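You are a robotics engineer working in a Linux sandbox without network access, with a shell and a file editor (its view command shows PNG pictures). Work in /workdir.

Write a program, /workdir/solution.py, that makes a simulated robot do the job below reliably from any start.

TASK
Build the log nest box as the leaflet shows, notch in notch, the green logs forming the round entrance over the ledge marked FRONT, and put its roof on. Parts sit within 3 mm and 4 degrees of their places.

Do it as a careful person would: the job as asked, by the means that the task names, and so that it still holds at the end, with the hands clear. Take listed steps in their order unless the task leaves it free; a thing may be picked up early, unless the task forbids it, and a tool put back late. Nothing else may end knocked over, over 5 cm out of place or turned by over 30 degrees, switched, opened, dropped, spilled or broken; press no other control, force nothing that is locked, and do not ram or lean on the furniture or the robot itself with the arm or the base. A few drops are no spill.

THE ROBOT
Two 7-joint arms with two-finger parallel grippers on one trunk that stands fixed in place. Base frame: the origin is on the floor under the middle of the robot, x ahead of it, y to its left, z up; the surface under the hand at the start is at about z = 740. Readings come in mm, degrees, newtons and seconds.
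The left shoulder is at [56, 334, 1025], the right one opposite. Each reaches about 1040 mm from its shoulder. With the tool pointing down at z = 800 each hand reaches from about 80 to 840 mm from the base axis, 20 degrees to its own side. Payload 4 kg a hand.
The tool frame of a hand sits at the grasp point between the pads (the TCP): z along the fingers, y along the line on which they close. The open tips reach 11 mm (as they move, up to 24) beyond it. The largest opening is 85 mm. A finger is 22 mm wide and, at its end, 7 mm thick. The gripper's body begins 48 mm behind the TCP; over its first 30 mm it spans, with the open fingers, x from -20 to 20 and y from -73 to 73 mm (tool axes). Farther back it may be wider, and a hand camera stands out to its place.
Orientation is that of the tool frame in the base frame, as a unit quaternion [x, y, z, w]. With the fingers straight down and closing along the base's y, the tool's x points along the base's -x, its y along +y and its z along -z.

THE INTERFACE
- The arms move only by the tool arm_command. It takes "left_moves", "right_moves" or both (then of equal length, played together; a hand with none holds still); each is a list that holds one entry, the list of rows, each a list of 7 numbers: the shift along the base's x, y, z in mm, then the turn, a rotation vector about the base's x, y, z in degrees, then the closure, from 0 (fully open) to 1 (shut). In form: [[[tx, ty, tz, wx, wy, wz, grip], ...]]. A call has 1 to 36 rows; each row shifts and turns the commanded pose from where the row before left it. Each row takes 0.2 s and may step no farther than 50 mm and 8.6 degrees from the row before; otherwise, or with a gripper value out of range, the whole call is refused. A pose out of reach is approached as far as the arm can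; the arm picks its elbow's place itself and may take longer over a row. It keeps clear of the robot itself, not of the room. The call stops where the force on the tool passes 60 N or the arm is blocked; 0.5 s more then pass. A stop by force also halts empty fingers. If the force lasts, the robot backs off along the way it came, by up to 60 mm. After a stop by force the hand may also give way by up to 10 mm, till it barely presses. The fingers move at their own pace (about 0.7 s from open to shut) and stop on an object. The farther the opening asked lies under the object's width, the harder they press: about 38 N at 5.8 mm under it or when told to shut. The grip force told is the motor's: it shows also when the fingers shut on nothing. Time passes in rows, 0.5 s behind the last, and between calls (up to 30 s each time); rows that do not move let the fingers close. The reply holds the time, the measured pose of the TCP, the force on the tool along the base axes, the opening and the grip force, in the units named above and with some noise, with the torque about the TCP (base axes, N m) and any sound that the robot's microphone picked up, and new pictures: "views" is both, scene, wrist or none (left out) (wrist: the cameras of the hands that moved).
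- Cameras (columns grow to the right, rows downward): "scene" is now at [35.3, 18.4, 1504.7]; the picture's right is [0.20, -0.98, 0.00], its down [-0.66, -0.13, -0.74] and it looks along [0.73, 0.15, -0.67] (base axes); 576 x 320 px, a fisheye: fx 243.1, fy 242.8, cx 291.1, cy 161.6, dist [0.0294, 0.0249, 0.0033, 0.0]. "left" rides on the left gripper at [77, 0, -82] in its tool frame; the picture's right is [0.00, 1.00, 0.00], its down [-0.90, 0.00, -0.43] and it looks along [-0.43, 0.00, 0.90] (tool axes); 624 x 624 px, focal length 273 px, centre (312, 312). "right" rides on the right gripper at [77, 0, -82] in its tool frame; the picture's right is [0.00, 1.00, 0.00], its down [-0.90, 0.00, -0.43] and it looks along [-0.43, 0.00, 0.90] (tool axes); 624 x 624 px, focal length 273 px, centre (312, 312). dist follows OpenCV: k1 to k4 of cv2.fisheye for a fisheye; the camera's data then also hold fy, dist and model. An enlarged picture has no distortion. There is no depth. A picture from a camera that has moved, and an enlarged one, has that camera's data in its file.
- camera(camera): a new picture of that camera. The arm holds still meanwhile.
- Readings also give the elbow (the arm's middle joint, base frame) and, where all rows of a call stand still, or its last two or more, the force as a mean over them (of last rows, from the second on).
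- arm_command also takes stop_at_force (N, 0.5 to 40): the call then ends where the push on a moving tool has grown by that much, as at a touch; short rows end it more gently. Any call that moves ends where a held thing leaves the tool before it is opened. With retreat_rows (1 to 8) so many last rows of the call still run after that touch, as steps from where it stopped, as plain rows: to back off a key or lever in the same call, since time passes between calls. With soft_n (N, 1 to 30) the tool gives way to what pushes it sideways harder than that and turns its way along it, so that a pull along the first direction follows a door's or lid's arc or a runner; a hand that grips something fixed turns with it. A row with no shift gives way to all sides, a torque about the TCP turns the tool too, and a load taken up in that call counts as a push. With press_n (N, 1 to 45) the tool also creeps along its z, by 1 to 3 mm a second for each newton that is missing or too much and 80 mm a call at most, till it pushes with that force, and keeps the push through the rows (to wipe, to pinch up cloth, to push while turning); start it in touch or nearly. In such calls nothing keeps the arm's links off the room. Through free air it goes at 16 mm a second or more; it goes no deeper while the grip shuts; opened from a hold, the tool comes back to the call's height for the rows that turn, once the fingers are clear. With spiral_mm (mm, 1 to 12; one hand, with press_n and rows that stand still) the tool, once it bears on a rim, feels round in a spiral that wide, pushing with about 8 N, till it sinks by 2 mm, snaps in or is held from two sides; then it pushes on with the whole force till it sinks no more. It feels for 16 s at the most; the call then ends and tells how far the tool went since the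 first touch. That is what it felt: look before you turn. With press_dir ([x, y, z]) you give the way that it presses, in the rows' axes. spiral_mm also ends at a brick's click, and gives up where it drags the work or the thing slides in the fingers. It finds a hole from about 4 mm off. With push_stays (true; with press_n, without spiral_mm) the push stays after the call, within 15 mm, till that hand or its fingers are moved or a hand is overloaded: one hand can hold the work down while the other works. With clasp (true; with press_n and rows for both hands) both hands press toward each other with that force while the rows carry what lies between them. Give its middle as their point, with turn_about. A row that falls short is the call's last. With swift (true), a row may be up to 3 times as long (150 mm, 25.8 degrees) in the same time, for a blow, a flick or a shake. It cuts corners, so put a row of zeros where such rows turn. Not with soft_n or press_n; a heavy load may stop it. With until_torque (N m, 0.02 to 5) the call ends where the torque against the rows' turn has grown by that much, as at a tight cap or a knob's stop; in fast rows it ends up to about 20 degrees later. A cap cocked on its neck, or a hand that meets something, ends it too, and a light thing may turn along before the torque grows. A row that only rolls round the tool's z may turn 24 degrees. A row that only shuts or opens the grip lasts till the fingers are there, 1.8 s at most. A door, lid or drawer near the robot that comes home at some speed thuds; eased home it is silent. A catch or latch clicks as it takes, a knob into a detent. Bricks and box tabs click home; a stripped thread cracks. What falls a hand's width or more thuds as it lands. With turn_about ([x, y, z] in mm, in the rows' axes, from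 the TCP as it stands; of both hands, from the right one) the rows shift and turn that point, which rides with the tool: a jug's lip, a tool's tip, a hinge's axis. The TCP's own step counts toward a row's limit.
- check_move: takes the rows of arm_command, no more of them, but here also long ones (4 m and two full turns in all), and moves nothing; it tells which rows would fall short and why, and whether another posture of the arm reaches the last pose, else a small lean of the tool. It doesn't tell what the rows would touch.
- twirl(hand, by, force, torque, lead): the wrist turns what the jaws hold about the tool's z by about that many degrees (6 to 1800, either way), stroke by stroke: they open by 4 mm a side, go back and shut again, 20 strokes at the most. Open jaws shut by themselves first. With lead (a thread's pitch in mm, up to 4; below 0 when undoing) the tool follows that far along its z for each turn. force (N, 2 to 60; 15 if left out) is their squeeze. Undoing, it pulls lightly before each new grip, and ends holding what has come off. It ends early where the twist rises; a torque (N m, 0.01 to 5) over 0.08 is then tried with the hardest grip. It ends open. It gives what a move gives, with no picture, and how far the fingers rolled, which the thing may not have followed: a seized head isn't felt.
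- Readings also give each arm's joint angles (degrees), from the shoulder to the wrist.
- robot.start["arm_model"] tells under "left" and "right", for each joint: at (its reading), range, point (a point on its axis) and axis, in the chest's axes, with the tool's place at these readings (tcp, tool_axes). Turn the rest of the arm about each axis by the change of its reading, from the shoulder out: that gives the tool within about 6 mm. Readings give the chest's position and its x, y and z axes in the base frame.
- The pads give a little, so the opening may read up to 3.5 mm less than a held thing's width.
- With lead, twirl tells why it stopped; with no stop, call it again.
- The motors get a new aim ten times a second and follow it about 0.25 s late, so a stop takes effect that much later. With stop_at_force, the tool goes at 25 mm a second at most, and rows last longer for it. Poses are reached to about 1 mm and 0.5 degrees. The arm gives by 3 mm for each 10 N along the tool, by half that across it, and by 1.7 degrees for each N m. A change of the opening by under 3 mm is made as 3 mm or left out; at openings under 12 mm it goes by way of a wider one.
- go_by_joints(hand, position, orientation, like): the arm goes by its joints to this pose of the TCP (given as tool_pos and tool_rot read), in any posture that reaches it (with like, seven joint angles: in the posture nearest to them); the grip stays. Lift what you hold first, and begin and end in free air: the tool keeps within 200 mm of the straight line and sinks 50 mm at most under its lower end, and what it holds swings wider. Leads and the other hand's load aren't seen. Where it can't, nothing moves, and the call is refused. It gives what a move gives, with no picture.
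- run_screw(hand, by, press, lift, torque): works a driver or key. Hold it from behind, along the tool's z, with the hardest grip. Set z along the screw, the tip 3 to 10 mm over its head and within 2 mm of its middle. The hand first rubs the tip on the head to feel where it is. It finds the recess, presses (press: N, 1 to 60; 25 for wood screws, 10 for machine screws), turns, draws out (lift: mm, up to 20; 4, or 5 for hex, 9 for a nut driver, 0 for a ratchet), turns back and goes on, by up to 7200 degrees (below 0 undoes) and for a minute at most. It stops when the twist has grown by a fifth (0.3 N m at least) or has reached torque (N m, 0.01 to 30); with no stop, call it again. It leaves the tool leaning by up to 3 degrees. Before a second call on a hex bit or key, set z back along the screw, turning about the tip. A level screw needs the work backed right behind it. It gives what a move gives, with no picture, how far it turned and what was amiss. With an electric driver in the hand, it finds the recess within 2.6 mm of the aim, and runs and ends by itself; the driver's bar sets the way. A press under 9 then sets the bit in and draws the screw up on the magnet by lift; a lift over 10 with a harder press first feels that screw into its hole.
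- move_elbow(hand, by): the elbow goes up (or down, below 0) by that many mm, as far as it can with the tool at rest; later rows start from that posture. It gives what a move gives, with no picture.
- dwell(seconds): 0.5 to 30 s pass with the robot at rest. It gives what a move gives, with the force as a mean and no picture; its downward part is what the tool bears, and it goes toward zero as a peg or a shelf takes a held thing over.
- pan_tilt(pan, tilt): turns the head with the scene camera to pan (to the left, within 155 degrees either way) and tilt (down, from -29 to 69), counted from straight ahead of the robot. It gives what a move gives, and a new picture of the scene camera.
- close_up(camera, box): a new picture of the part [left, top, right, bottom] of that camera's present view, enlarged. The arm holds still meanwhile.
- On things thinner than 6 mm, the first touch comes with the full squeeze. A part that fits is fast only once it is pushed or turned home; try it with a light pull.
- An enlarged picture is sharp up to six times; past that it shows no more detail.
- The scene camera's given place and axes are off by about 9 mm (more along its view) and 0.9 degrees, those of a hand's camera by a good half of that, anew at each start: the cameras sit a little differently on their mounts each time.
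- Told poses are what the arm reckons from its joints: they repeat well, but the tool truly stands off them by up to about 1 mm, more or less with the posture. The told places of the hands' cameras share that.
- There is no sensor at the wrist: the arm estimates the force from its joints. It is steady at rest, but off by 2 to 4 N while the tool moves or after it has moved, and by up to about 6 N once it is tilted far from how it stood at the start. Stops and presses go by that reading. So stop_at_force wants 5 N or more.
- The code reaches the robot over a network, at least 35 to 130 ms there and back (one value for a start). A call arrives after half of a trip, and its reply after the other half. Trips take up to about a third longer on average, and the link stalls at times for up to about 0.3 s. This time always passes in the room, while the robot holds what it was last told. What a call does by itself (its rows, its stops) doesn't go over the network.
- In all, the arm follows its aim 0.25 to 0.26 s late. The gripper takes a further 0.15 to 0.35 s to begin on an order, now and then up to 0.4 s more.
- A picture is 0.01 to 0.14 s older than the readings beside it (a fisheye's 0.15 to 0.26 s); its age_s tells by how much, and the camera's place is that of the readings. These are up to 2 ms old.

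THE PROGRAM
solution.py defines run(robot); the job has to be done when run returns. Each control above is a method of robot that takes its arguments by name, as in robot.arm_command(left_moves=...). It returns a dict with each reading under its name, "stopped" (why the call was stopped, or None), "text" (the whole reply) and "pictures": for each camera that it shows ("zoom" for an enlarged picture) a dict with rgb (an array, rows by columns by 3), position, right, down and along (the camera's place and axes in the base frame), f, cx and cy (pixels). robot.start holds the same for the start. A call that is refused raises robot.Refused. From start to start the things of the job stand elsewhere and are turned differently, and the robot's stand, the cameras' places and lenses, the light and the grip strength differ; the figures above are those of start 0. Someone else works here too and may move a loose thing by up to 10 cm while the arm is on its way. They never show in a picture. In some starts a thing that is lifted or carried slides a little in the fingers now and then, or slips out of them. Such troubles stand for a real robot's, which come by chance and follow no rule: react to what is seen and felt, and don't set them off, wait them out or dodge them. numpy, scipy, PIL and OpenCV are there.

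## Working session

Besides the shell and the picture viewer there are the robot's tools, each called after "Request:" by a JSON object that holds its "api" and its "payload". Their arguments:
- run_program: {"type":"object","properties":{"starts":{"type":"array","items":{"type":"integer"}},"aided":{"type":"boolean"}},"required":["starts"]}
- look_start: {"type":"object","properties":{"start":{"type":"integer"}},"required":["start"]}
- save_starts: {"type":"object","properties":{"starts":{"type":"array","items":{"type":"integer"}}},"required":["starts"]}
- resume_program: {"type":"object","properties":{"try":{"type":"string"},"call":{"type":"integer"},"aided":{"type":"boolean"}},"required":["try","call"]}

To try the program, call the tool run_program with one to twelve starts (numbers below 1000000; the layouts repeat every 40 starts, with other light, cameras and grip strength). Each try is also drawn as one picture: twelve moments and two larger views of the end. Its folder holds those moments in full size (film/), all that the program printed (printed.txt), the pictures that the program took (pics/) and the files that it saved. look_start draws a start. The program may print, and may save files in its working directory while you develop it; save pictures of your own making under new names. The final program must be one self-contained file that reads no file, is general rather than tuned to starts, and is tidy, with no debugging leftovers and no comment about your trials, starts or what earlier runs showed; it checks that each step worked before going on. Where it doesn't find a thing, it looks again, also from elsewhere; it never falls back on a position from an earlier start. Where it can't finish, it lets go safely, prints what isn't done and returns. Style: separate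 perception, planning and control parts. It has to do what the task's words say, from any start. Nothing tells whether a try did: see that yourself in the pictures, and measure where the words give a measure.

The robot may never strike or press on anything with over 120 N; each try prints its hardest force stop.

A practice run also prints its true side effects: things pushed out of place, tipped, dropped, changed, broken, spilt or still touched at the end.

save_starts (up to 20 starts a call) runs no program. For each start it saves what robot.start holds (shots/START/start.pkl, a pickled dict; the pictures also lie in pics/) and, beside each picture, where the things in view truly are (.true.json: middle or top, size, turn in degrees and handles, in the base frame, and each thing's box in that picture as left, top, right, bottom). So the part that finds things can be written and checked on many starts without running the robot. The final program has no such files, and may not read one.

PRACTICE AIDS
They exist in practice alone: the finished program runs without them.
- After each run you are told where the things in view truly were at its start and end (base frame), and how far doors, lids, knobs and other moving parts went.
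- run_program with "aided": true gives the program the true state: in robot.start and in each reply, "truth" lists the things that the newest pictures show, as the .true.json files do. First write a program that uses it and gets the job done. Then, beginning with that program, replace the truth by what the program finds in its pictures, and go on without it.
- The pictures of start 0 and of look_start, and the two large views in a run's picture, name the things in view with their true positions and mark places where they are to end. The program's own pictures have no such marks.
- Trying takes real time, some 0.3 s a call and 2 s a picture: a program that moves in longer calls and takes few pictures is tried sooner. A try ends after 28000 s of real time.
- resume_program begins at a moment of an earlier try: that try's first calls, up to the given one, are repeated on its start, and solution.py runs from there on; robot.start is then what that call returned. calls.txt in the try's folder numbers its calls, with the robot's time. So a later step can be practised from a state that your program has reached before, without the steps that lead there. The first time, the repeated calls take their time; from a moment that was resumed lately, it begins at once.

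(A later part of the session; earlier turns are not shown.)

View /workdir/runs/003_start0/film.png

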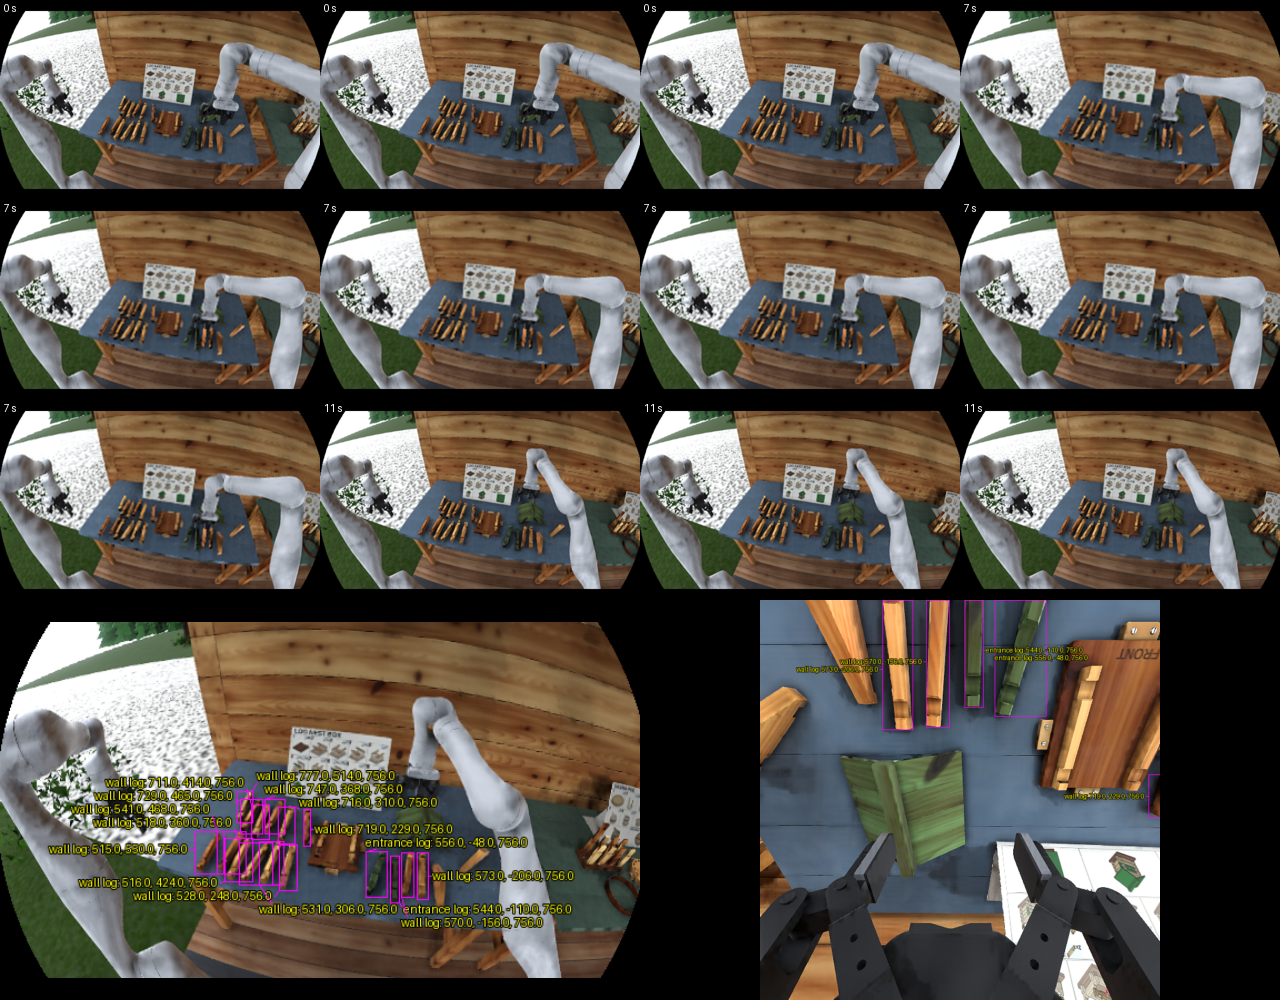

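View /workdir/runs/003_start0/pics/001_zoom.png

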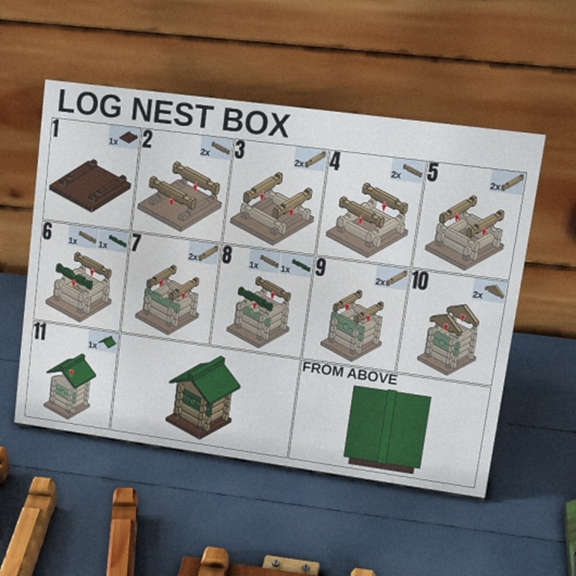

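```bash
cd /workdir; cat > mont.py <<'E'
import sys
from PIL import Image
def mont(paths,out,cols=2,rot=0,scale=1.0):
    ims=[Image.open(p).convert('RGB').rotate(rot) for p in paths]
    ims=[i.resize((int(i.width*scale),int(i.height*scale)),Image.LANCZOS) for i in ims]
    w=max(i.width for i in ims);h=max(i.height for i in ims)
    rows=(len(ims)+cols-1)//cols
    M=Image.new('RGB',(w*cols,h*rows))
    for k,i in enumerate(ims): M.paste(i,((k%cols)*w,(k//cols)*h))
    M.save(out)
if __name__=='__main__':
    mont(sys.argv[5:],sys.argv[1],int(sys.argv[2]),int(sys.argv[3]),float(sys.argv[4]))
E
P=runs/003_start0/pics; python3 mont.py pics/a.png 2 180 1 $P/002_right.png $P/003_zoom.png $P/007_zoom.png $P/006_zoom.png;  python3 mont.py pics/b.png 2 180 1 $P/009_zoom.png $P/012_zoom.png $P/014_zoom.png $P/016_zoom.png
```

```text
(no output)
```

View /workdir/pics/a.png

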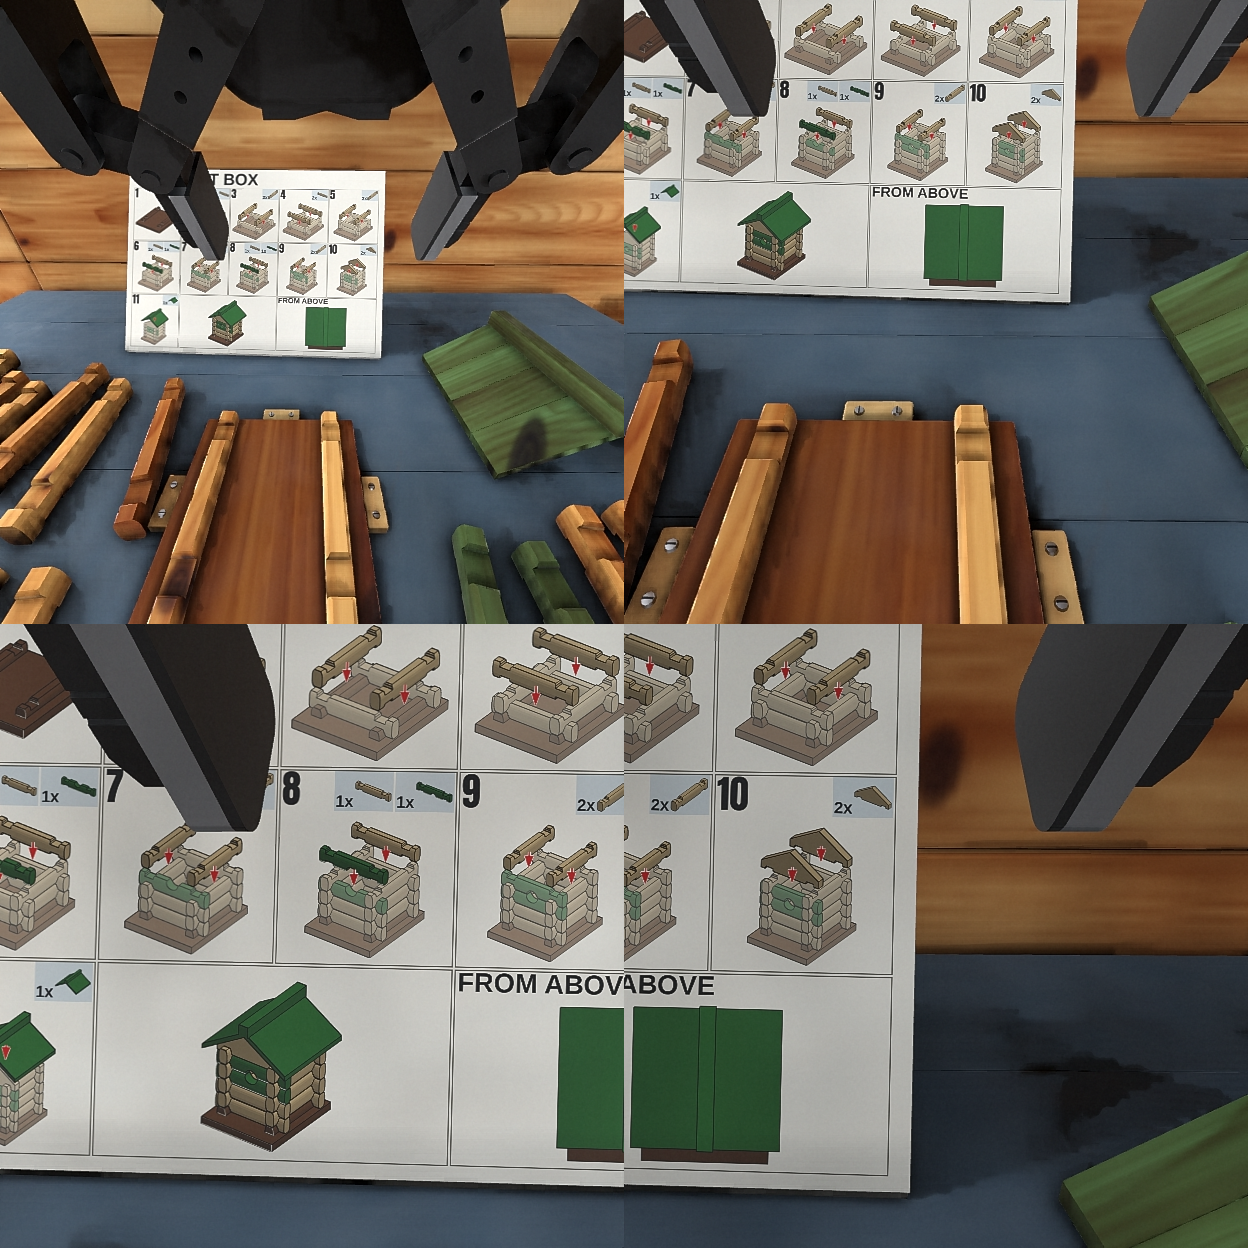

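View /workdir/pics/b.png

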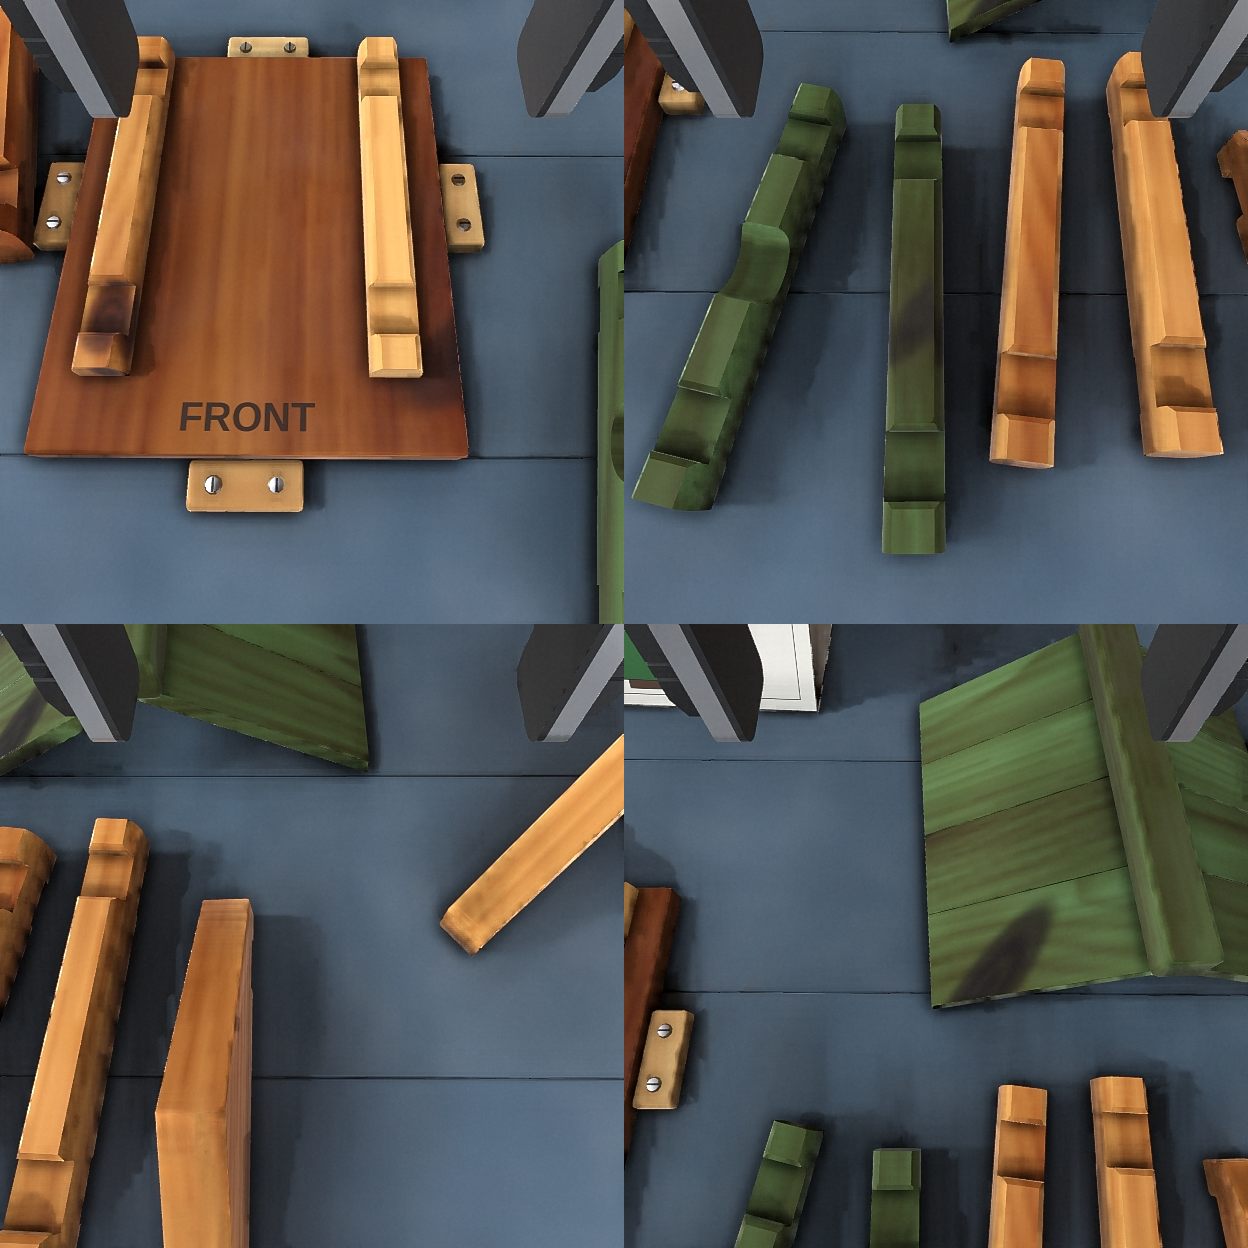

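```bash
cd /workdir; python3 - <<'E'
import json,glob,pickle,numpy as np
for i in range(20):
    d=pickle.load(open(f'/workdir/shots/{i}/start.pkl','rb'))
    th=json.load(open(f'/workdir/shots/{i}/pics/000_scene.true.json'))['things']
    def seg(t):
        a=np.radians(t['yaw']);u=np.array([np.cos(a),np.sin(a)]);return np.array(t['centre'][:2])+np.linspace(-82,82,42)[:,None]*u
    S=[seg(t) for t in th]
    gaps=[]
    for a in range(len(th)):
        m=S[a][15:27]
        gaps.append(min(np.linalg.norm(m[:,None]-S[b][None],axis=2).min() for b in range(len(th)) if b!=a)-20)
    reach=[np.hypot(t['centre'][0]-60,abs(t['centre'][1])-330) for t in th]
    print(i,'z',set(t['centre'][2] for t in th),'size',set(tuple(t['size']) for t in th),'yaw',min(t['yaw'] for t in th),max(t['yaw'] for t in th),'gap %.0f'%min(gaps),'reach %.0f'%max(reach),'tilts',[t['tilt'] for t in th if t['tilt']],[(t['centre'][:2],t['tilt']) for t in th if t['name'][0]=='e'],sum(t['centre'][1]>60 for t in th), d['chest position'], d['pictures']['left']['f'],d['pictures']['right']['f'],d['pictures']['left']['rgb'].shape)
E
grep "^\[{" runs/003_start0/printed.txt | python3 -c "
import sys
for l in sys.stdin: print([t['name'] for t in eval(l)][-3:], len(eval(l)))"
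```

```text
0 z {756.0} size {(165.0, 20.0, 32.0)} yaw -12.0 11.0 gap 19 reach 740 tilts [180] [([556.0, -48.0], 0), ([544.0, -110.0], 180)] 12 [-0.0, -0.0, 1024.7] 273.4 273.4 (624, 624, 3)
1 z {756.0} size {(165.0, 20.0, 32.0)} yaw -171.0 14.0 gap 17 reach 756 tilts [180] [([554.0, -70.0], 0), ([535.0, -172.0], 180)] 12 [0.1, -0.1, 1024.8] 273.4 273.4 (624, 624, 3)
2 z {756.0} size {(165.0, 20.0, 32.0)} yaw -10.0 6.0 gap 24 reach 809 tilts [180] [([561.0, -68.0], 0), ([564.0, -156.0], 180)] 12 [0.0, -0.0, 1024.8] 273.4 273.4 (624, 624, 3)
3 z {756.0} size {(165.0, 20.0, 32.0)} yaw -15.0 11.0 gap 21 reach 767 tilts [180] [([641.0, -151.0], 0), ([590.0, -211.0], 180)] 12 [0.1, 0.1, 1024.7] 273.4 273.4 (624, 624, 3)
4 z {756.0} size {(165.0, 20.0, 32.0)} yaw -9.0 10.0 gap 22 reach 821 tilts [180] [([534.0, -54.0], 0), ([535.0, -107.0], 180)] 12 [-0.1, 0.1, 1024.8] 273.4 273.4 (624, 624, 3)
5 z {756.0} size {(165.0, 20.0, 32.0)} yaw -14.0 6.0 gap 17 reach 782 tilts [180] [([602.0, -184.0], 0), ([585.0, -257.0], 180)] 12 [-0.2, 0.0, 1024.8] 273.4 273.4 (624, 624, 3)
6 z {756.0} size {(165.0, 20.0, 32.0)} yaw -5.0 10.0 gap 21 reach 778 tilts [180] [([554.0, -116.0], 0), ([524.0, -204.0], 180)] 12 [-0.0, -0.1, 1024.9] 273.4 273.4 (624, 624, 3)
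7 z {756.0} size {(165.0, 20.0, 32.0)} yaw -6.0 10.0 gap 17 reach 787 tilts [180] [([695.0, -225.0], 0), ([595.0, -281.0], 180)] 10 [0.0, -0.1, 1024.8] 273.4 273.4 (624, 624, 3)
8 z {756.0} size {(165.0, 20.0, 32.0)} yaw -16.0 16.0 gap 20 reach 695 tilts [180] [([520.0, -139.0], 0), ([525.0, -213.0], 180)] 12 [0.0, -0.1, 1024.9] 273.4 273.4 (624, 624, 3)
9 z {756.0} size {(165.0, 20.0, 32.0)} yaw -180.0 7.0 gap 18 reach 756 tilts [180] [([511.0, -162.0], 0), ([535.0, -207.0], 180)] 12 [0.1, 0.1, 1024.6] 273.4 273.4 (624, 624, 3)
10 z {756.0} size {(165.0, 20.0, 32.0)} yaw -9.0 8.0 gap 23 reach 740 tilts [180] [([518.0, -173.0], 0), ([528.0, -256.0], 180)] 12 [-0.1, -0.0, 1024.7] 273.4 273.4 (624, 624, 3)
11 z {756.0} size {(165.0, 20.0, 32.0)} yaw -10.0 31.0 gap 22 reach 769 tilts [180] [([511.0, -36.0], 0), ([536.0, -121.0], 180)] 12 [-0.1, -0.2, 1024.6] 273.4 273.4 (624, 624, 3)
12 z {756.0} size {(165.0, 20.0, 32.0)} yaw -7.0 8.0 gap 20 reach 726 tilts [180] [([570.0, -140.0], 0), ([578.0, -200.0], 180)] 12 [-0.0, -0.1, 1024.7] 273.4 273.4 (624, 624, 3)
13 z {756.0} size {(165.0, 20.0, 32.0)} yaw -178.0 8.0 gap 18 reach 798 tilts [180] [([607.0, -72.0], 0), ([578.0, -149.0], 180)] 12 [-0.2, -0.1, 1024.8] 273.4 273.4 (624, 624, 3)
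14 z {756.0} size {(165.0, 20.0, 32.0)} yaw -7.0 13.0 gap 22 reach 720 tilts [180] [([533.0, -127.0], 0), ([529.0, -204.0], 180)] 12 [0.1, -0.0, 1024.9] 273.4 273.4 (624, 624, 3)
15 z {756.0} size {(165.0, 20.0, 32.0)} yaw -16.0 179.0 gap 22 reach 745 tilts [180] [([568.0, -44.0], 0), ([535.0, -107.0], 180)] 12 [0.0, -0.0, 1025.0] 273.4 273.4 (624, 624, 3)
16 z {756.0} size {(165.0, 20.0, 32.0)} yaw -10.0 8.0 gap 22 reach 759 tilts [180] [([523.0, -30.0], 0), ([516.0, -91.0], 180)] 12 [0.1, -0.0, 1024.7] 273.4 273.4 (624, 624, 3)
17 z {756.0} size {(165.0, 20.0, 32.0)} yaw -13.0 14.0 gap 22 reach 797 tilts [180] [([522.0, -180.0], 0), ([535.0, -257.0], 180)] 12 [-0.1, 0.0, 1025.1] 273.4 273.4 (624, 624, 3)
18 z {756.0} size {(165.0, 20.0, 32.0)} yaw -6.0 19.0 gap 19 reach 734 tilts [180] [([527.0, -153.0], 0), ([569.0, -198.0], 180)] 12 [0.1, -0.1, 1025.0] 273.4 273.4 (624, 624, 3)
19 z {756.0} size {(165.0, 20.0, 32.0)} yaw -9.0 10.0 gap 23 reach 731 tilts [180] [([531.0, -132.0], 0), ([542.0, -212.0], 180)] 12 [0.1, 0.1, 1024.7] 273.4 273.4 (624, 624, 3)
['wall log', 'wall log', 'wall log'] 16
['wall log', 'wall log', 'wall log'] 16
['wall log', 'wall log', 'wall log'] 16
['wall log', 'wall log', 'wall log'] 16
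['wall log', 'wall log', 'wall log'] 16
['wall log', 'wall log', 'wall log'] 16
```

```bash
cd /workdir; cat > ortho0.py <<'E'
import pickle,numpy as np,cv2
from PIL import Image
def proj(p,P):
    R=np.array([p['right'],p['down'],p['along']]);c=(P-p['position'])@R.T
    if p.get('model')=='fisheye':
        r=np.hypot(c[...,0],c[...,1]);t=np.arctan2(r,c[...,2]);k=p['dist']
        td=t*(1+k[0]*t**2+k[1]*t**4+k[2]*t**6)
        return p['f']*c[...,0]/r*td+p['cx'],p['fy']*c[...,1]/r*td+p['cy']
    return p['f']*c[...,0]/c[...,2]+p['cx'],p['f']*c[...,1]/c[...,2]+p['cy']
out=[]
for i in range(20):
    d=pickle.load(open(f'shots/{i}/start.pkl','rb'))
    s=3.2
    X,Y=np.meshgrid(np.arange(1100,380,-s),np.arange(720,-720,-s),indexing='ij')
    P=np.stack([X,Y,np.full_like(X,752)],-1)
    p=d['pictures']['scene'];u,v=proj(p,P)
    im=cv2.remap(p['rgb'],u.astype('f4'),v.astype('f4'),cv2.INTER_CUBIC)
    for x in (500,700,900): cv2.line(im,(0,int((1100-x)/s)),(12,int((1100-x)/s)),(255,0,0))
    for y in (-400,-200,0,200,400): cv2.line(im,(int((720-y)/s),im.shape[0]-12),(int((720-y)/s),im.shape[0]),(255,0,0))
    cv2.putText(im,str(i),(5,20),0,0.7,(255,255,0),2)
    out.append(im)
Image.fromarray(np.vstack([np.hstack(out[i:i+4]) for i in range(0,20,4)])).save('pics/a.png')
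E
python3 ortho0.py
```

```text
(no output)
```

View /workdir/pics/a.png

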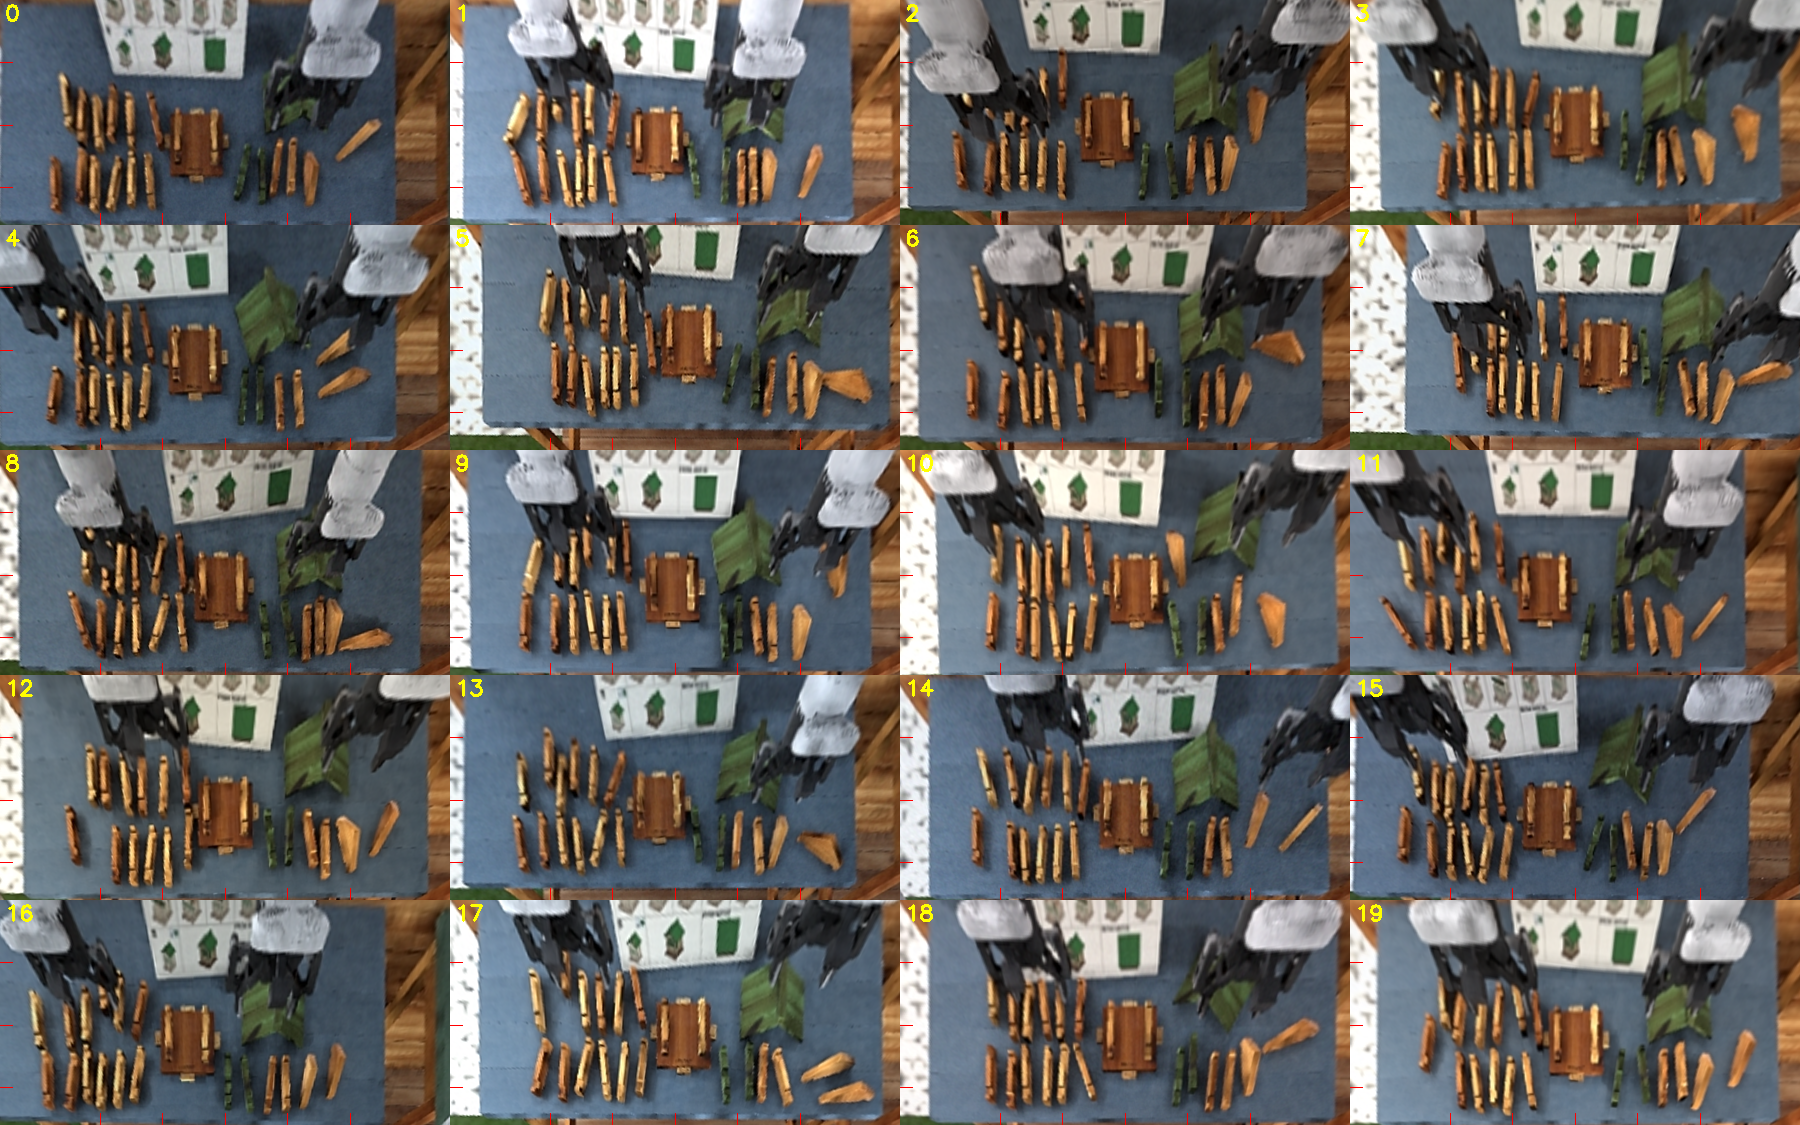

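```bash
cd /workdir; cat > solution.py <<'E'
import numpy as np, json, pickle
from scipy.spatial.transform import Rotation as Rot
def toolR(yaw,pitch=0,roll=0):
    return Rot.from_euler('ZYX',[yaw,-pitch,180+roll],degrees=True)
LOG=[]
def note(r,tag):
    LOG.append((tag,{k:v for k,v in r.items() if k not in('pictures','truth')},{c:{k:v for k,v in p.items() if k!='rgb'} for c,p in r.get('pictures',{}).items()}))
    pickle.dump(LOG,open('log.pkl','wb'))
def move(robot, st, hand, pos, R, grip=0.0, views='none'):
    p0=np.array(st[hand+'_tool_pos']); R0=Rot.from_quat(st[hand+'_tool_rot'])
    d=np.array(pos)-p0; w=(R*R0.inv()).as_rotvec(degrees=True)
    n=int(max(np.ceil(np.linalg.norm(d)/45),np.ceil(np.linalg.norm(w)/8),1))
    rows=[list(d/n)+list(w/n)+[grip] for _ in range(n)]+[[0]*6+[grip]]*2
    r=robot.arm_command(**{hand+'_moves':[rows]},views=views)
    note(r,'move')
    print(r['stopped'],np.round(np.array(r[hand+'_tool_pos'])-pos,1),np.round((Rot.from_quat(r[hand+'_tool_rot'])*R.inv()).as_rotvec(degrees=True),1),r[hand+'_joint angles'])
    return r
def run(robot):
    st=robot.start
    def go(p,y,pi=0,ro=0,views='wrist',zoom=None,grip=0.0,hand='right'):
        nonlocal st
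        st=move(robot,st,hand,p,toolR(y,pi,ro),views=views,grip=grip)
        for z in zoom or []:
            note(robot.close_up(camera=hand,box=z),'zoom')
    Z=[[162,110,462,410]]
    go([560,-120,930],180,0)
    go([560,-150,930],130,0,views='none')
    go([600,-150,930],90,10)
    go([560,-120,930],45,10)
    go([520,-120,930],0,10)
    go([540,-120,880],0,25,zoom=Z)
    go([560,-200,900],-60,20)
    go([600,-230,900],-90,25,zoom=Z)
    go([560,-200,900],-30,25,views='none')
    go([590,80,900],0,25,zoom=Z)
    go([620,20,900],60,25,zoom=Z)
    go([620,-20,900],90,45,zoom=Z)
    go([600,-100,900],45,25,views='none')
    go([700,-190,940],0,25,zoom=Z)
    go([560,-180,900],0,55,zoom=Z)
    go([560,-300,900],0,25,zoom=Z)
    go([560,-400,860],90,60,zoom=Z)
    go([700,-360,880],90,60,zoom=Z)
    go([600,-330,900],-45,50,zoom=Z)
    go([600,-330,1000],0,20,views='none')
E
python3 -c "
from scipy.spatial.transform import Rotation as Rot
print(Rot.from_euler('ZYX',[0,-25,180],degrees=True).as_matrix().round(2), Rot.from_euler('ZYX',[180,0,180],degrees=True).as_quat().round(2))"
```

```text
[[ 0.91 -0.    0.42]
 [ 0.   -1.   -0.  ]
 [ 0.42  0.   -0.91]] [0. 1. 0. 0.]
```

Request:
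{"api": "run_program", "payload": {"starts": [0]}}

```text
start 0: the program ran to its end; ended at 51 s after 31 calls; force stops 0; side effects: none; picture: runs/004_start0/film.png
truly, at the start (base frame, mm): wall log middle [528.0, 248.0, 756.0], turned 4.0 degrees; wall log middle [531.0, 306.0, 756.0], turned -1.0 degrees; wall log middle [518.0, 360.0, 756.0], turned -10.0 degrees; wall log middle [516.0, 424.0, 756.0], turned 0.0 degrees; wall log middle [541.0, 468.0, 756.0], turned -3.0 degrees; wall log middle [515.0, 550.0, 756.0], turned 1.0 degrees; wall log middle [719.0, 229.0, 756.0], turned 11.0 degrees; wall log middle [716.0, 310.0, 756.0], turned 3.0 degrees; entrance log middle [556.0, -48.0, 756.0], turned -12.0 degrees; wall log middle [747.0, 368.0, 756.0], turned -2.0 degrees; wall log middle [711.0, 414.0, 756.0], turned 3.0 degrees; wall log middle [729.0, 465.0, 756.0], turned -2.0 degrees; entrance log middle [544.0, -110.0, 756.0], turned 0.0 degrees; wall log middle [777.0, 514.0, 756.0], turned 7.0 degrees; wall log middle [570.0, -156.0, 756.0], turned -7.0 degrees; wall log middle [573.0, -206.0, 756.0], turned -2.0 degrees
truly, at the end (base frame, mm): wall log middle [528.0, 248.0, 756.0], turned 4.0 degrees; wall log middle [531.0, 306.0, 756.0], turned -1.0 degrees; wall log middle [518.0, 360.0, 756.0], turned -10.0 degrees; wall log middle [516.0, 424.0, 756.0], turned 0.0 degrees; wall log middle [541.0, 468.0, 756.0], turned -3.0 degrees; wall log middle [515.0, 550.0, 756.0], turned 1.0 degrees; wall log middle [719.0, 229.0, 756.0], turned 11.0 degrees; wall log middle [716.0, 310.0, 756.0], turned 3.0 degrees; entrance log middle [556.0, -48.0, 756.0], turned -12.0 degrees; wall log middle [747.0,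 368.0, 756.0], turned -2.0 degrees; wall log middle [711.0, 414.0, 756.0], turned 3.0 degrees; wall log middle [729.0, 465.0, 756.0], turned -2.0 degrees; entrance log middle [544.0, -110.0, 756.0], turned 0.0 degrees; wall log middle [777.0, 514.0, 756.0], turned 7.0 degrees; wall log middle [570.0, -156.0, 756.0], turned -7.0 degrees; wall log middle [573.0, -206.0, 756.0], turned -2.0 degrees
None [-0.4 -0.2 -0.3] [ 0.1  0.  -0.2] [5.5, 40.9, -32.0, 75.2, 21.6, 69.8, 141.3]
None [ 1.  -0.4  0.6] [-0.   0.   0.3] [8.1, 37.4, -20.4, 77.6, 13.2, 67.3, 100.5]
None [-0.5  0.8 -0.4] [0.1 0.1 0.1] [5.1, 39.9, -14.9, 72.9, -0.3, 65.4, 73.8]
None [ 0.5 -0.1  0.5] [ 0.2 -0.1  0.2] [18.6, 31.1, -2.2, 87.5, -4.1, 52.2, 27.0]
None [-0.9 -0.1 -0.6] [-0.2  0.1 -0.4] [37.9, 27.1, 15.6, 95.3, -3.7, 49.6, -22.7]
None [ 0.2 -0.2  0.6] [0.1 0.3 0.4] [46.1, 28.9, 21.8, 110.6, 2.9, 20.2, -31.1]
None [-0.5  0.2 -0.3] [-0.1 -0.1 -0.4] [52.7, 40.2, 43.9, 91.1, -8.7, 53.3, -72.8]
None [ 0.6 -0.7 -0.2] [0.2 0.  0.1] [46.3, 53.0, 50.3, 70.7, -13.9, 73.8, -94.4]
None [-0.5  0.9  0.2] [-0.1  0.   0.2] [52.3, 32.0, 37.4, 104.9, 1.4, 32.7, -53.0]
None [ 0.8  0.  -0.5] [ 0.  -0.2  0. ] [58.5, 45.6, 24.6, 74.1, -0.3, 44.3, -43.4]
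None [ 0.3 -0.3  0.6] [ 0.   0.4 -0.1] [14.8, 43.3, -19.2, 78.3, -1.1, 39.1, 34.0]
None [-0.1 -0.1  0.3] [-0.1 -0.2  0. ] [-14.6, 58.7, -49.6, 76.9, -4.3, 44.6, 80.5]
None [0.3 0.3 0.4] [ 0.2 -0.4  0. ] [6.6, 33.5, -15.5, 97.0, -5.6, 27.7, 31.6]
None [-0.1  0.  -0.3] [ 0.2  0.3 -0.1] [23.2, 36.5, 13.7, 81.1, -4.1, 39.1, -11.2]
None [-0.1  0.1  0.3] [-0.2  0.1  0. ] [61.7, 36.6, 42.0, 136.9, -10.1, -33.9, -25.4]
None [-0.2  0.2 -0.2] [ 0.   0.  -0.2] [1.4, 22.5, -4.1, 115.5, 12.6, 17.5, -16.3]
None [-0.7  0.8 -0.1] [ 0.2 -0.2  0.1] [-61.8, 87.5, -80.7, 69.2, 23.3, 80.3, 93.6]
None [ 0.3  0.  -0.2] [ 0.2 -0.1 -0. ] [-37.2, 87.9, -79.7, 31.0, 20.3, 94.1, 96.5]
None [-0.1  0.9  0.8] [ 0.3 -0.   0.1] [5.1, 38.9, -27.4, 112.4, -90.9, -61.8, 40.9]
None [ 0.3 -0.2 -0.1] [-0.1  0.2 -0.1] [-43.4, 43.9, -79.9, 91.9, -122.4, -67.0, 135.5]
```

```bash
cd /workdir; ls runs/004_start0 runs/004_start0/pics | tr '\n' ' '; P=runs/004_start0/pics; python3 mont.py pics/a.png 4 0 0.7 $(ls $P/*zoom.png)
```

```text
runs/004_start0: calls.txt film film.png log.pkl pics printed.txt solution.py  runs/004_start0/pics: 000_left.json 000_left.png 000_right.json 000_right.png 000_scene.json 000_scene.png 001_right.json 001_right.png 003_right.json 003_right.png 005_right.json 005_right.png 006_right.json 006_right.png 007_right.json 007_right.png 009_zoom.json 009_zoom.png 010_right.json 010_right.png 011_right.json 011_right.png 012_zoom.json 012_zoom.png 015_right.json 015_right.png 016_zoom.json 016_zoom.png 017_right.json 017_right.png 019_zoom.json 019_zoom.png 020_right.json 020_right.png 021_zoom.json 021_zoom.png 023_right.json 023_right.png 025_zoom.json 025_zoom.png 026_right.json 026_right.png 027_zoom.json 027_zoom.png 028_right.json 028_right.png 029_zoom.json 029_zoom.png 030_right.json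 030_right.png 032_zoom.json 032_zoom.png 033_right.json 033_right.png 034_zoom.json 034_zoom.png 035_right.json 035_right.png 037_zoom.json 037_zoom.png 
```

View /workdir/pics/a.png

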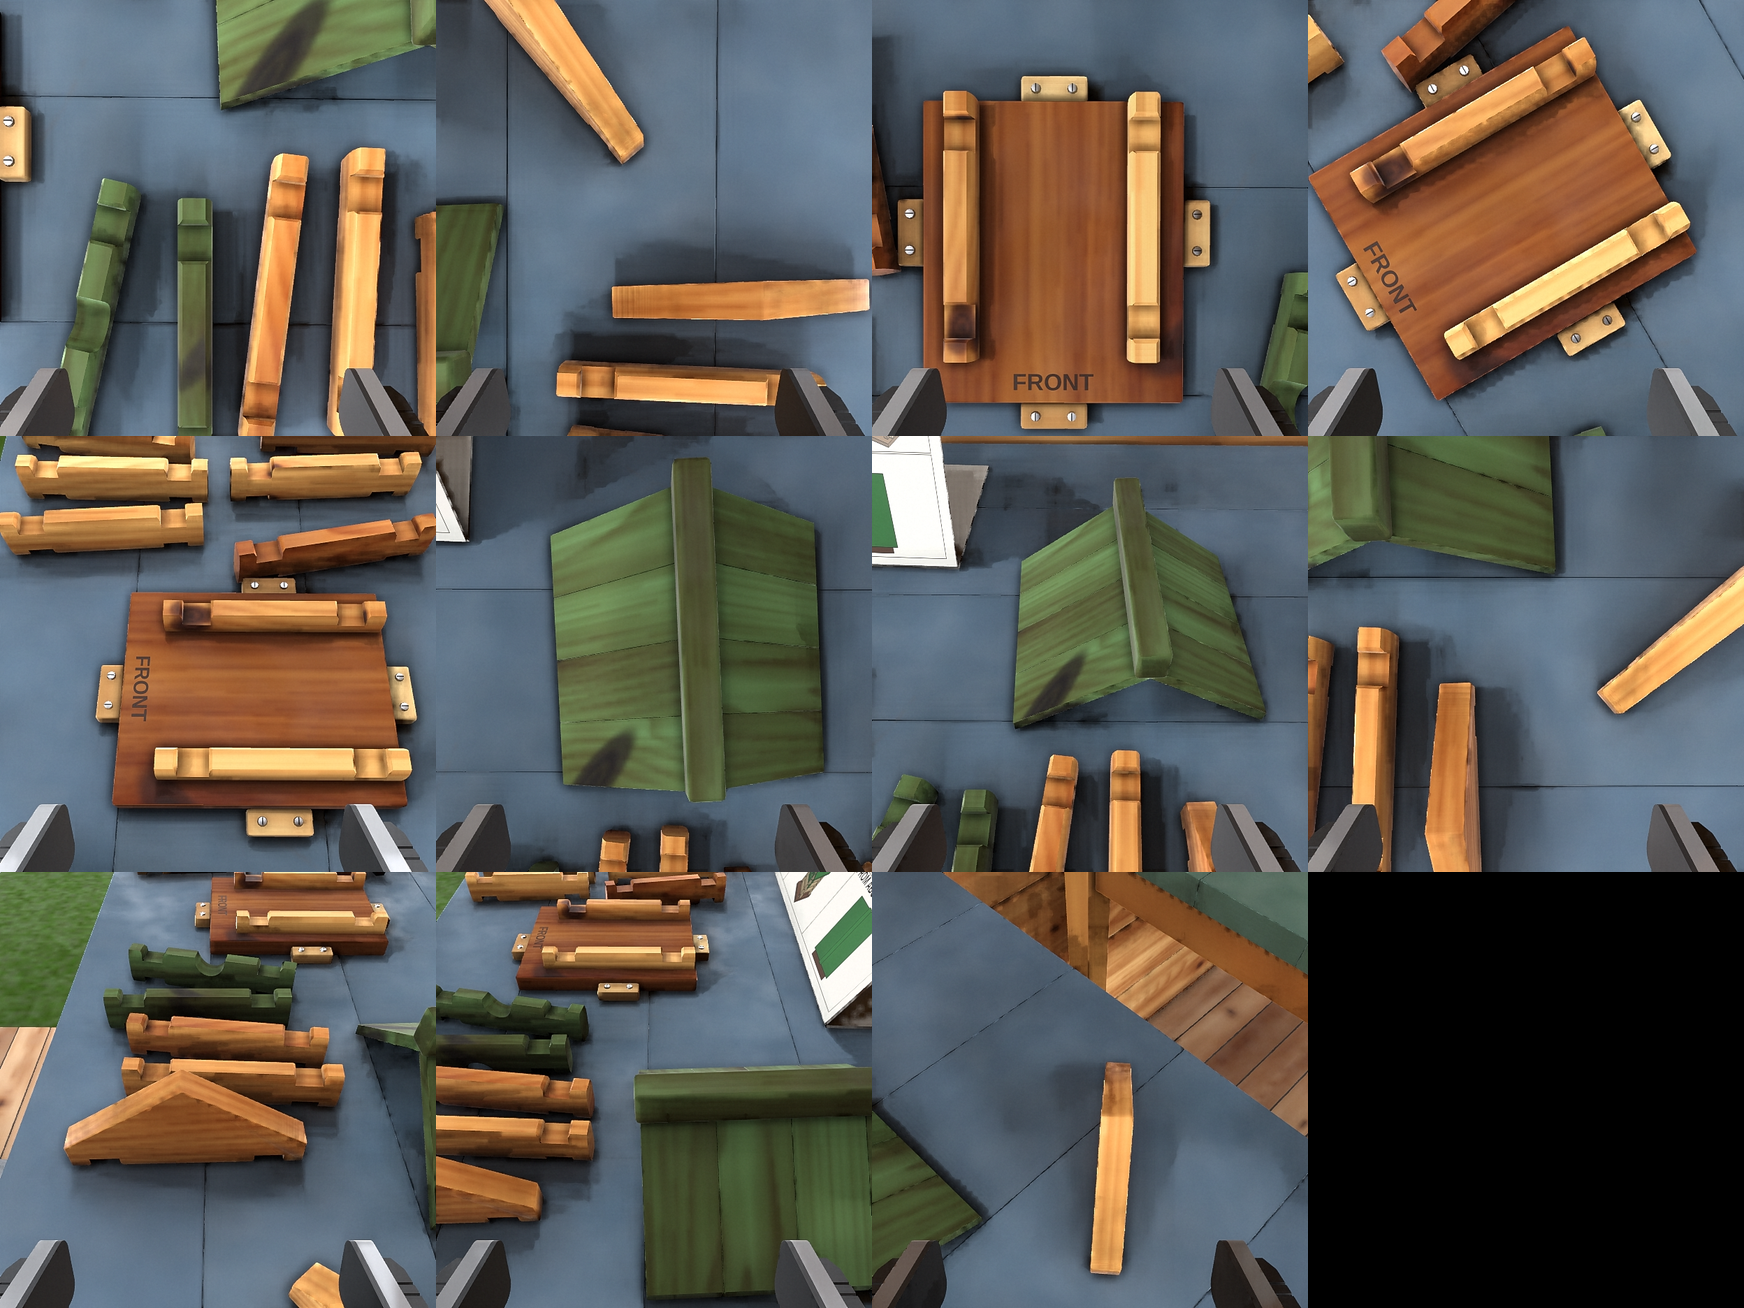

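```bash
cd /workdir; cat > dev.py <<'E'
import pickle,json,glob,numpy as np,cv2
from PIL import Image
from scipy.spatial.transform import Rotation as Rot
from scipy.optimize import least_squares
def load_run(d):
    out=[]
    for j in sorted(glob.glob(d+'/pics/*.json')):
        if 'true' in j: continue
        p=json.load(open(j));p={k:(np.array(v) if isinstance(v,list) else v) for k,v in p.items()}
        p['rgb']=np.array(Image.open(j[:-5]+'.png').convert('RGB'));p['name']=j.split('/')[-1][:-5]
        out.append(p)
    return out
def pose(p,c):
    R=np.array([p['right'],p['down'],p['along']]).T
    U,_,V=np.linalg.svd(R);R=U@V
    return R@Rot.from_rotvec(np.radians(c[3:])).as_matrix(), p['position']+R@c[:3]
def project(p,c,P):
    R,t=pose(p,c);q=(P-t)@R
    return p['f']*q[...,:2]/q[...,2:]+[p['cx'],p['cy']]
def rays(p,c,uv):
    R,t=pose(p,c);uv=np.asarray(uv,float)
    d=np.concatenate([(uv-[p['cx'],p['cy']])/p['f'],np.ones(uv.shape[:-1]+(1,))],-1)@R.T
    return t,d/np.linalg.norm(d,axis=-1,keepdims=True)
def onplane(p,c,uv,n,d0):
    t,d=rays(p,c,uv);n=np.array(n,float);s=(d0-t@n)/(d@n);return t+d*s[...,None]
E
cat > cal0.py <<'E'
from dev import *
import time
P=[p for p in load_run('runs/004_start0') if 'right' in p['name']]
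sift=cv2.SIFT_create(contrastThreshold=0.01,enable_precise_upscale=True)
F=[]
for p in P:
    g=cv2.cvtColor(p['rgb'],cv2.COLOR_RGB2GRAY);m=np.zeros_like(g);m[12:365]=255
    k,d=sift.detectAndCompute(g,m);F.append((np.array([a.pt for a in k])+0.5,d))
print([len(f[0]) for f in F])
c0=np.zeros(6)
def tri(pa,pb,ua,ub,c):
    ta,da=rays(pa,c,ua);tb,db=rays(pb,c,ub)
    n=np.cross(da,db);nn=(n*n).sum(1);b=tb-ta
    sa=(np.cross(b,db)*n).sum(1)/nn;sb=(np.cross(b,da)*n).sum(1)/nn
    gap=(n@b)/np.sqrt(nn)
    return (ta+da*sa[:,None]+tb+db*sb[:,None])/2,gap/np.hypot(sa,sb)*273,np.sqrt(nn)
M=[];bf=cv2.BFMatcher()
for a in range(len(P)):
    for b in range(a):
        mm=[m for m,n in bf.knnMatch(F[a][1],F[b][1],k=2) if m.distance<0.75*n.distance]
        if len(mm)<8: continue
        ua=F[a][0][[m.queryIdx for m in mm]];ub=F[b][0][[m.trainIdx for m in mm]]
        X,e,s=tri(P[a],P[b],ua,ub,c0)
        ok=(abs(e)<10)&(abs(X[:,2]-760)<60)
        if ok.sum()>5: M.append((a,b,ua[ok],ub[ok]))
print(len(M),sum(len(m[2]) for m in M))
res=lambda c:np.concatenate([tri(P[a],P[b],ua,ub,c)[1] for a,b,ua,ub in M])
r=least_squares(res,c0,loss='cauchy',f_scale=1.0);r=least_squares(res,r.x,loss='cauchy',f_scale=0.4)
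print(r.x.round(2),np.median(abs(r.fun)),np.median(abs(res(c0))))
X=np.concatenate([tri(P[a],P[b],ua,ub,r.x)[0] for a,b,ua,ub in M]);h,e=np.histogram(X[:,2],np.arange(730,790,1));print(dict(zip(e,h)))
for a,b,ua,ub in M[:40]:
    e=tri(P[a],P[b],ua,ub,r.x)[1];print(a,b,len(ua),np.median(e).round(2),np.median(abs(e-np.median(e))).round(2),end=' | ')
E
python3 cal0.py
```

```text
[874, 746, 746, 1004, 798, 881, 764, 575, 894, 970, 1582, 682, 1202, 868, 1642, 1768, 856]
85 2448
[ 3.1  -1.79 -8.53 -0.19  0.17 -0.17] 0.5112712646383379 1.6003856010765944
{np.int64(730): np.int64(3), np.int64(731): np.int64(4), np.int64(732): np.int64(4), np.int64(733): np.int64(8), np.int64(734): np.int64(9), np.int64(735): np.int64(11), np.int64(736): np.int64(11), np.int64(737): np.int64(11), np.int64(738): np.int64(8), np.int64(739): np.int64(11), np.int64(740): np.int64(19), np.int64(741): np.int64(12), np.int64(742): np.int64(20), np.int64(743): np.int64(36), np.int64(744): np.int64(28), np.int64(745): np.int64(30), np.int64(746): np.int64(42), np.int64(747): np.int64(34), np.int64(748): np.int64(39), np.int64(749): np.int64(45), np.int64(750): np.int64(58), np.int64(751): np.int64(47), np.int64(752): np.int64(49), np.int64(753): np.int64(47), np.int64(754): np.int64(65), np.int64(755): np.int64(95), np.int64(756): np.int64(181), np.int64(757): np.int64(118), np.int64(758): np.int64(91), np.int64(759): np.int64(54), np.int64(760): np.int64(44), np.int64(761): np.int64(45), np.int64(762): np.int64(45), np.int64(763): np.int64(38), np.int64(764): np.int64(35), np.int64(765): np.int64(29), np.int64(766): np.int64(43), np.int64(767): np.int64(31), np.int64(768): np.int64(50), np.int64(769): np.int64(37), np.int64(770): np.int64(45), np.int64(771): np.int64(41), np.int64(772): np.int64(37),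 np.int64(773): np.int64(48), np.int64(774): np.int64(32), np.int64(775): np.int64(24), np.int64(776): np.int64(28), np.int64(777): np.int64(16), np.int64(778): np.int64(23), np.int64(779): np.int64(18), np.int64(780): np.int64(26), np.int64(781): np.int64(21), np.int64(782): np.int64(23), np.int64(783): np.int64(25), np.int64(784): np.int64(33), np.int64(785): np.int64(38), np.int64(786): np.int64(24), np.int64(787): np.int64(17), np.int64(788): np.int64(27)}
1 0 40 0.09 0.38 | 2 0 11 0.2 0.24 | 2 1 25 0.26 0.5 | 3 0 11 -0.23 0.16 | 3 1 25 0.1 0.56 | 3 2 64 0.05 0.41 | 4 0 13 0.02 0.62 | 4 1 41 0.09 0.31 | 4 2 46 0.1 0.5 | 4 3 81 0.06 0.46 | 5 0 23 0.04 0.35 | 5 1 45 -0.1 0.36 | 5 2 73 0.13 0.48 | 5 3 109 0.09 0.41 | 5 4 115 -0.11 0.41 | 6 0 6 -0.1 1.52 | 6 1 8 0.32 0.41 | 6 2 22 -0.0 0.39 | 6 3 33 0.05 0.42 | 6 4 28 -0.01 0.38 | 6 5 40 -0.27 0.59 | 7 6 36 0.25 0.6 | 8 0 8 -0.11 0.69 | 8 1 10 0.3 0.31 | 8 2 53 0.07 0.56 | 8 3 57 0.09 0.5 | 8 4 18 0.55 0.42 | 8 5 49 -0.01 0.55 | 8 6 7 0.67 0.89 | 9 0 22 -0.16 0.49 | 9 1 24 -0.03 0.89 | 9 2 23 -0.09 0.52 | 9 3 37 0.17 0.37 | 9 4 25 0.11 0.5 | 9 5 37 0.11 0.38 | 9 8 94 -0.01 0.45 | 10 0 16 -0.22 0.26 | 10 1 26 0.08 0.65 | 10 2 17 -0.19 0.49 | 10 3 45 -0.21 0.62 | 
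```

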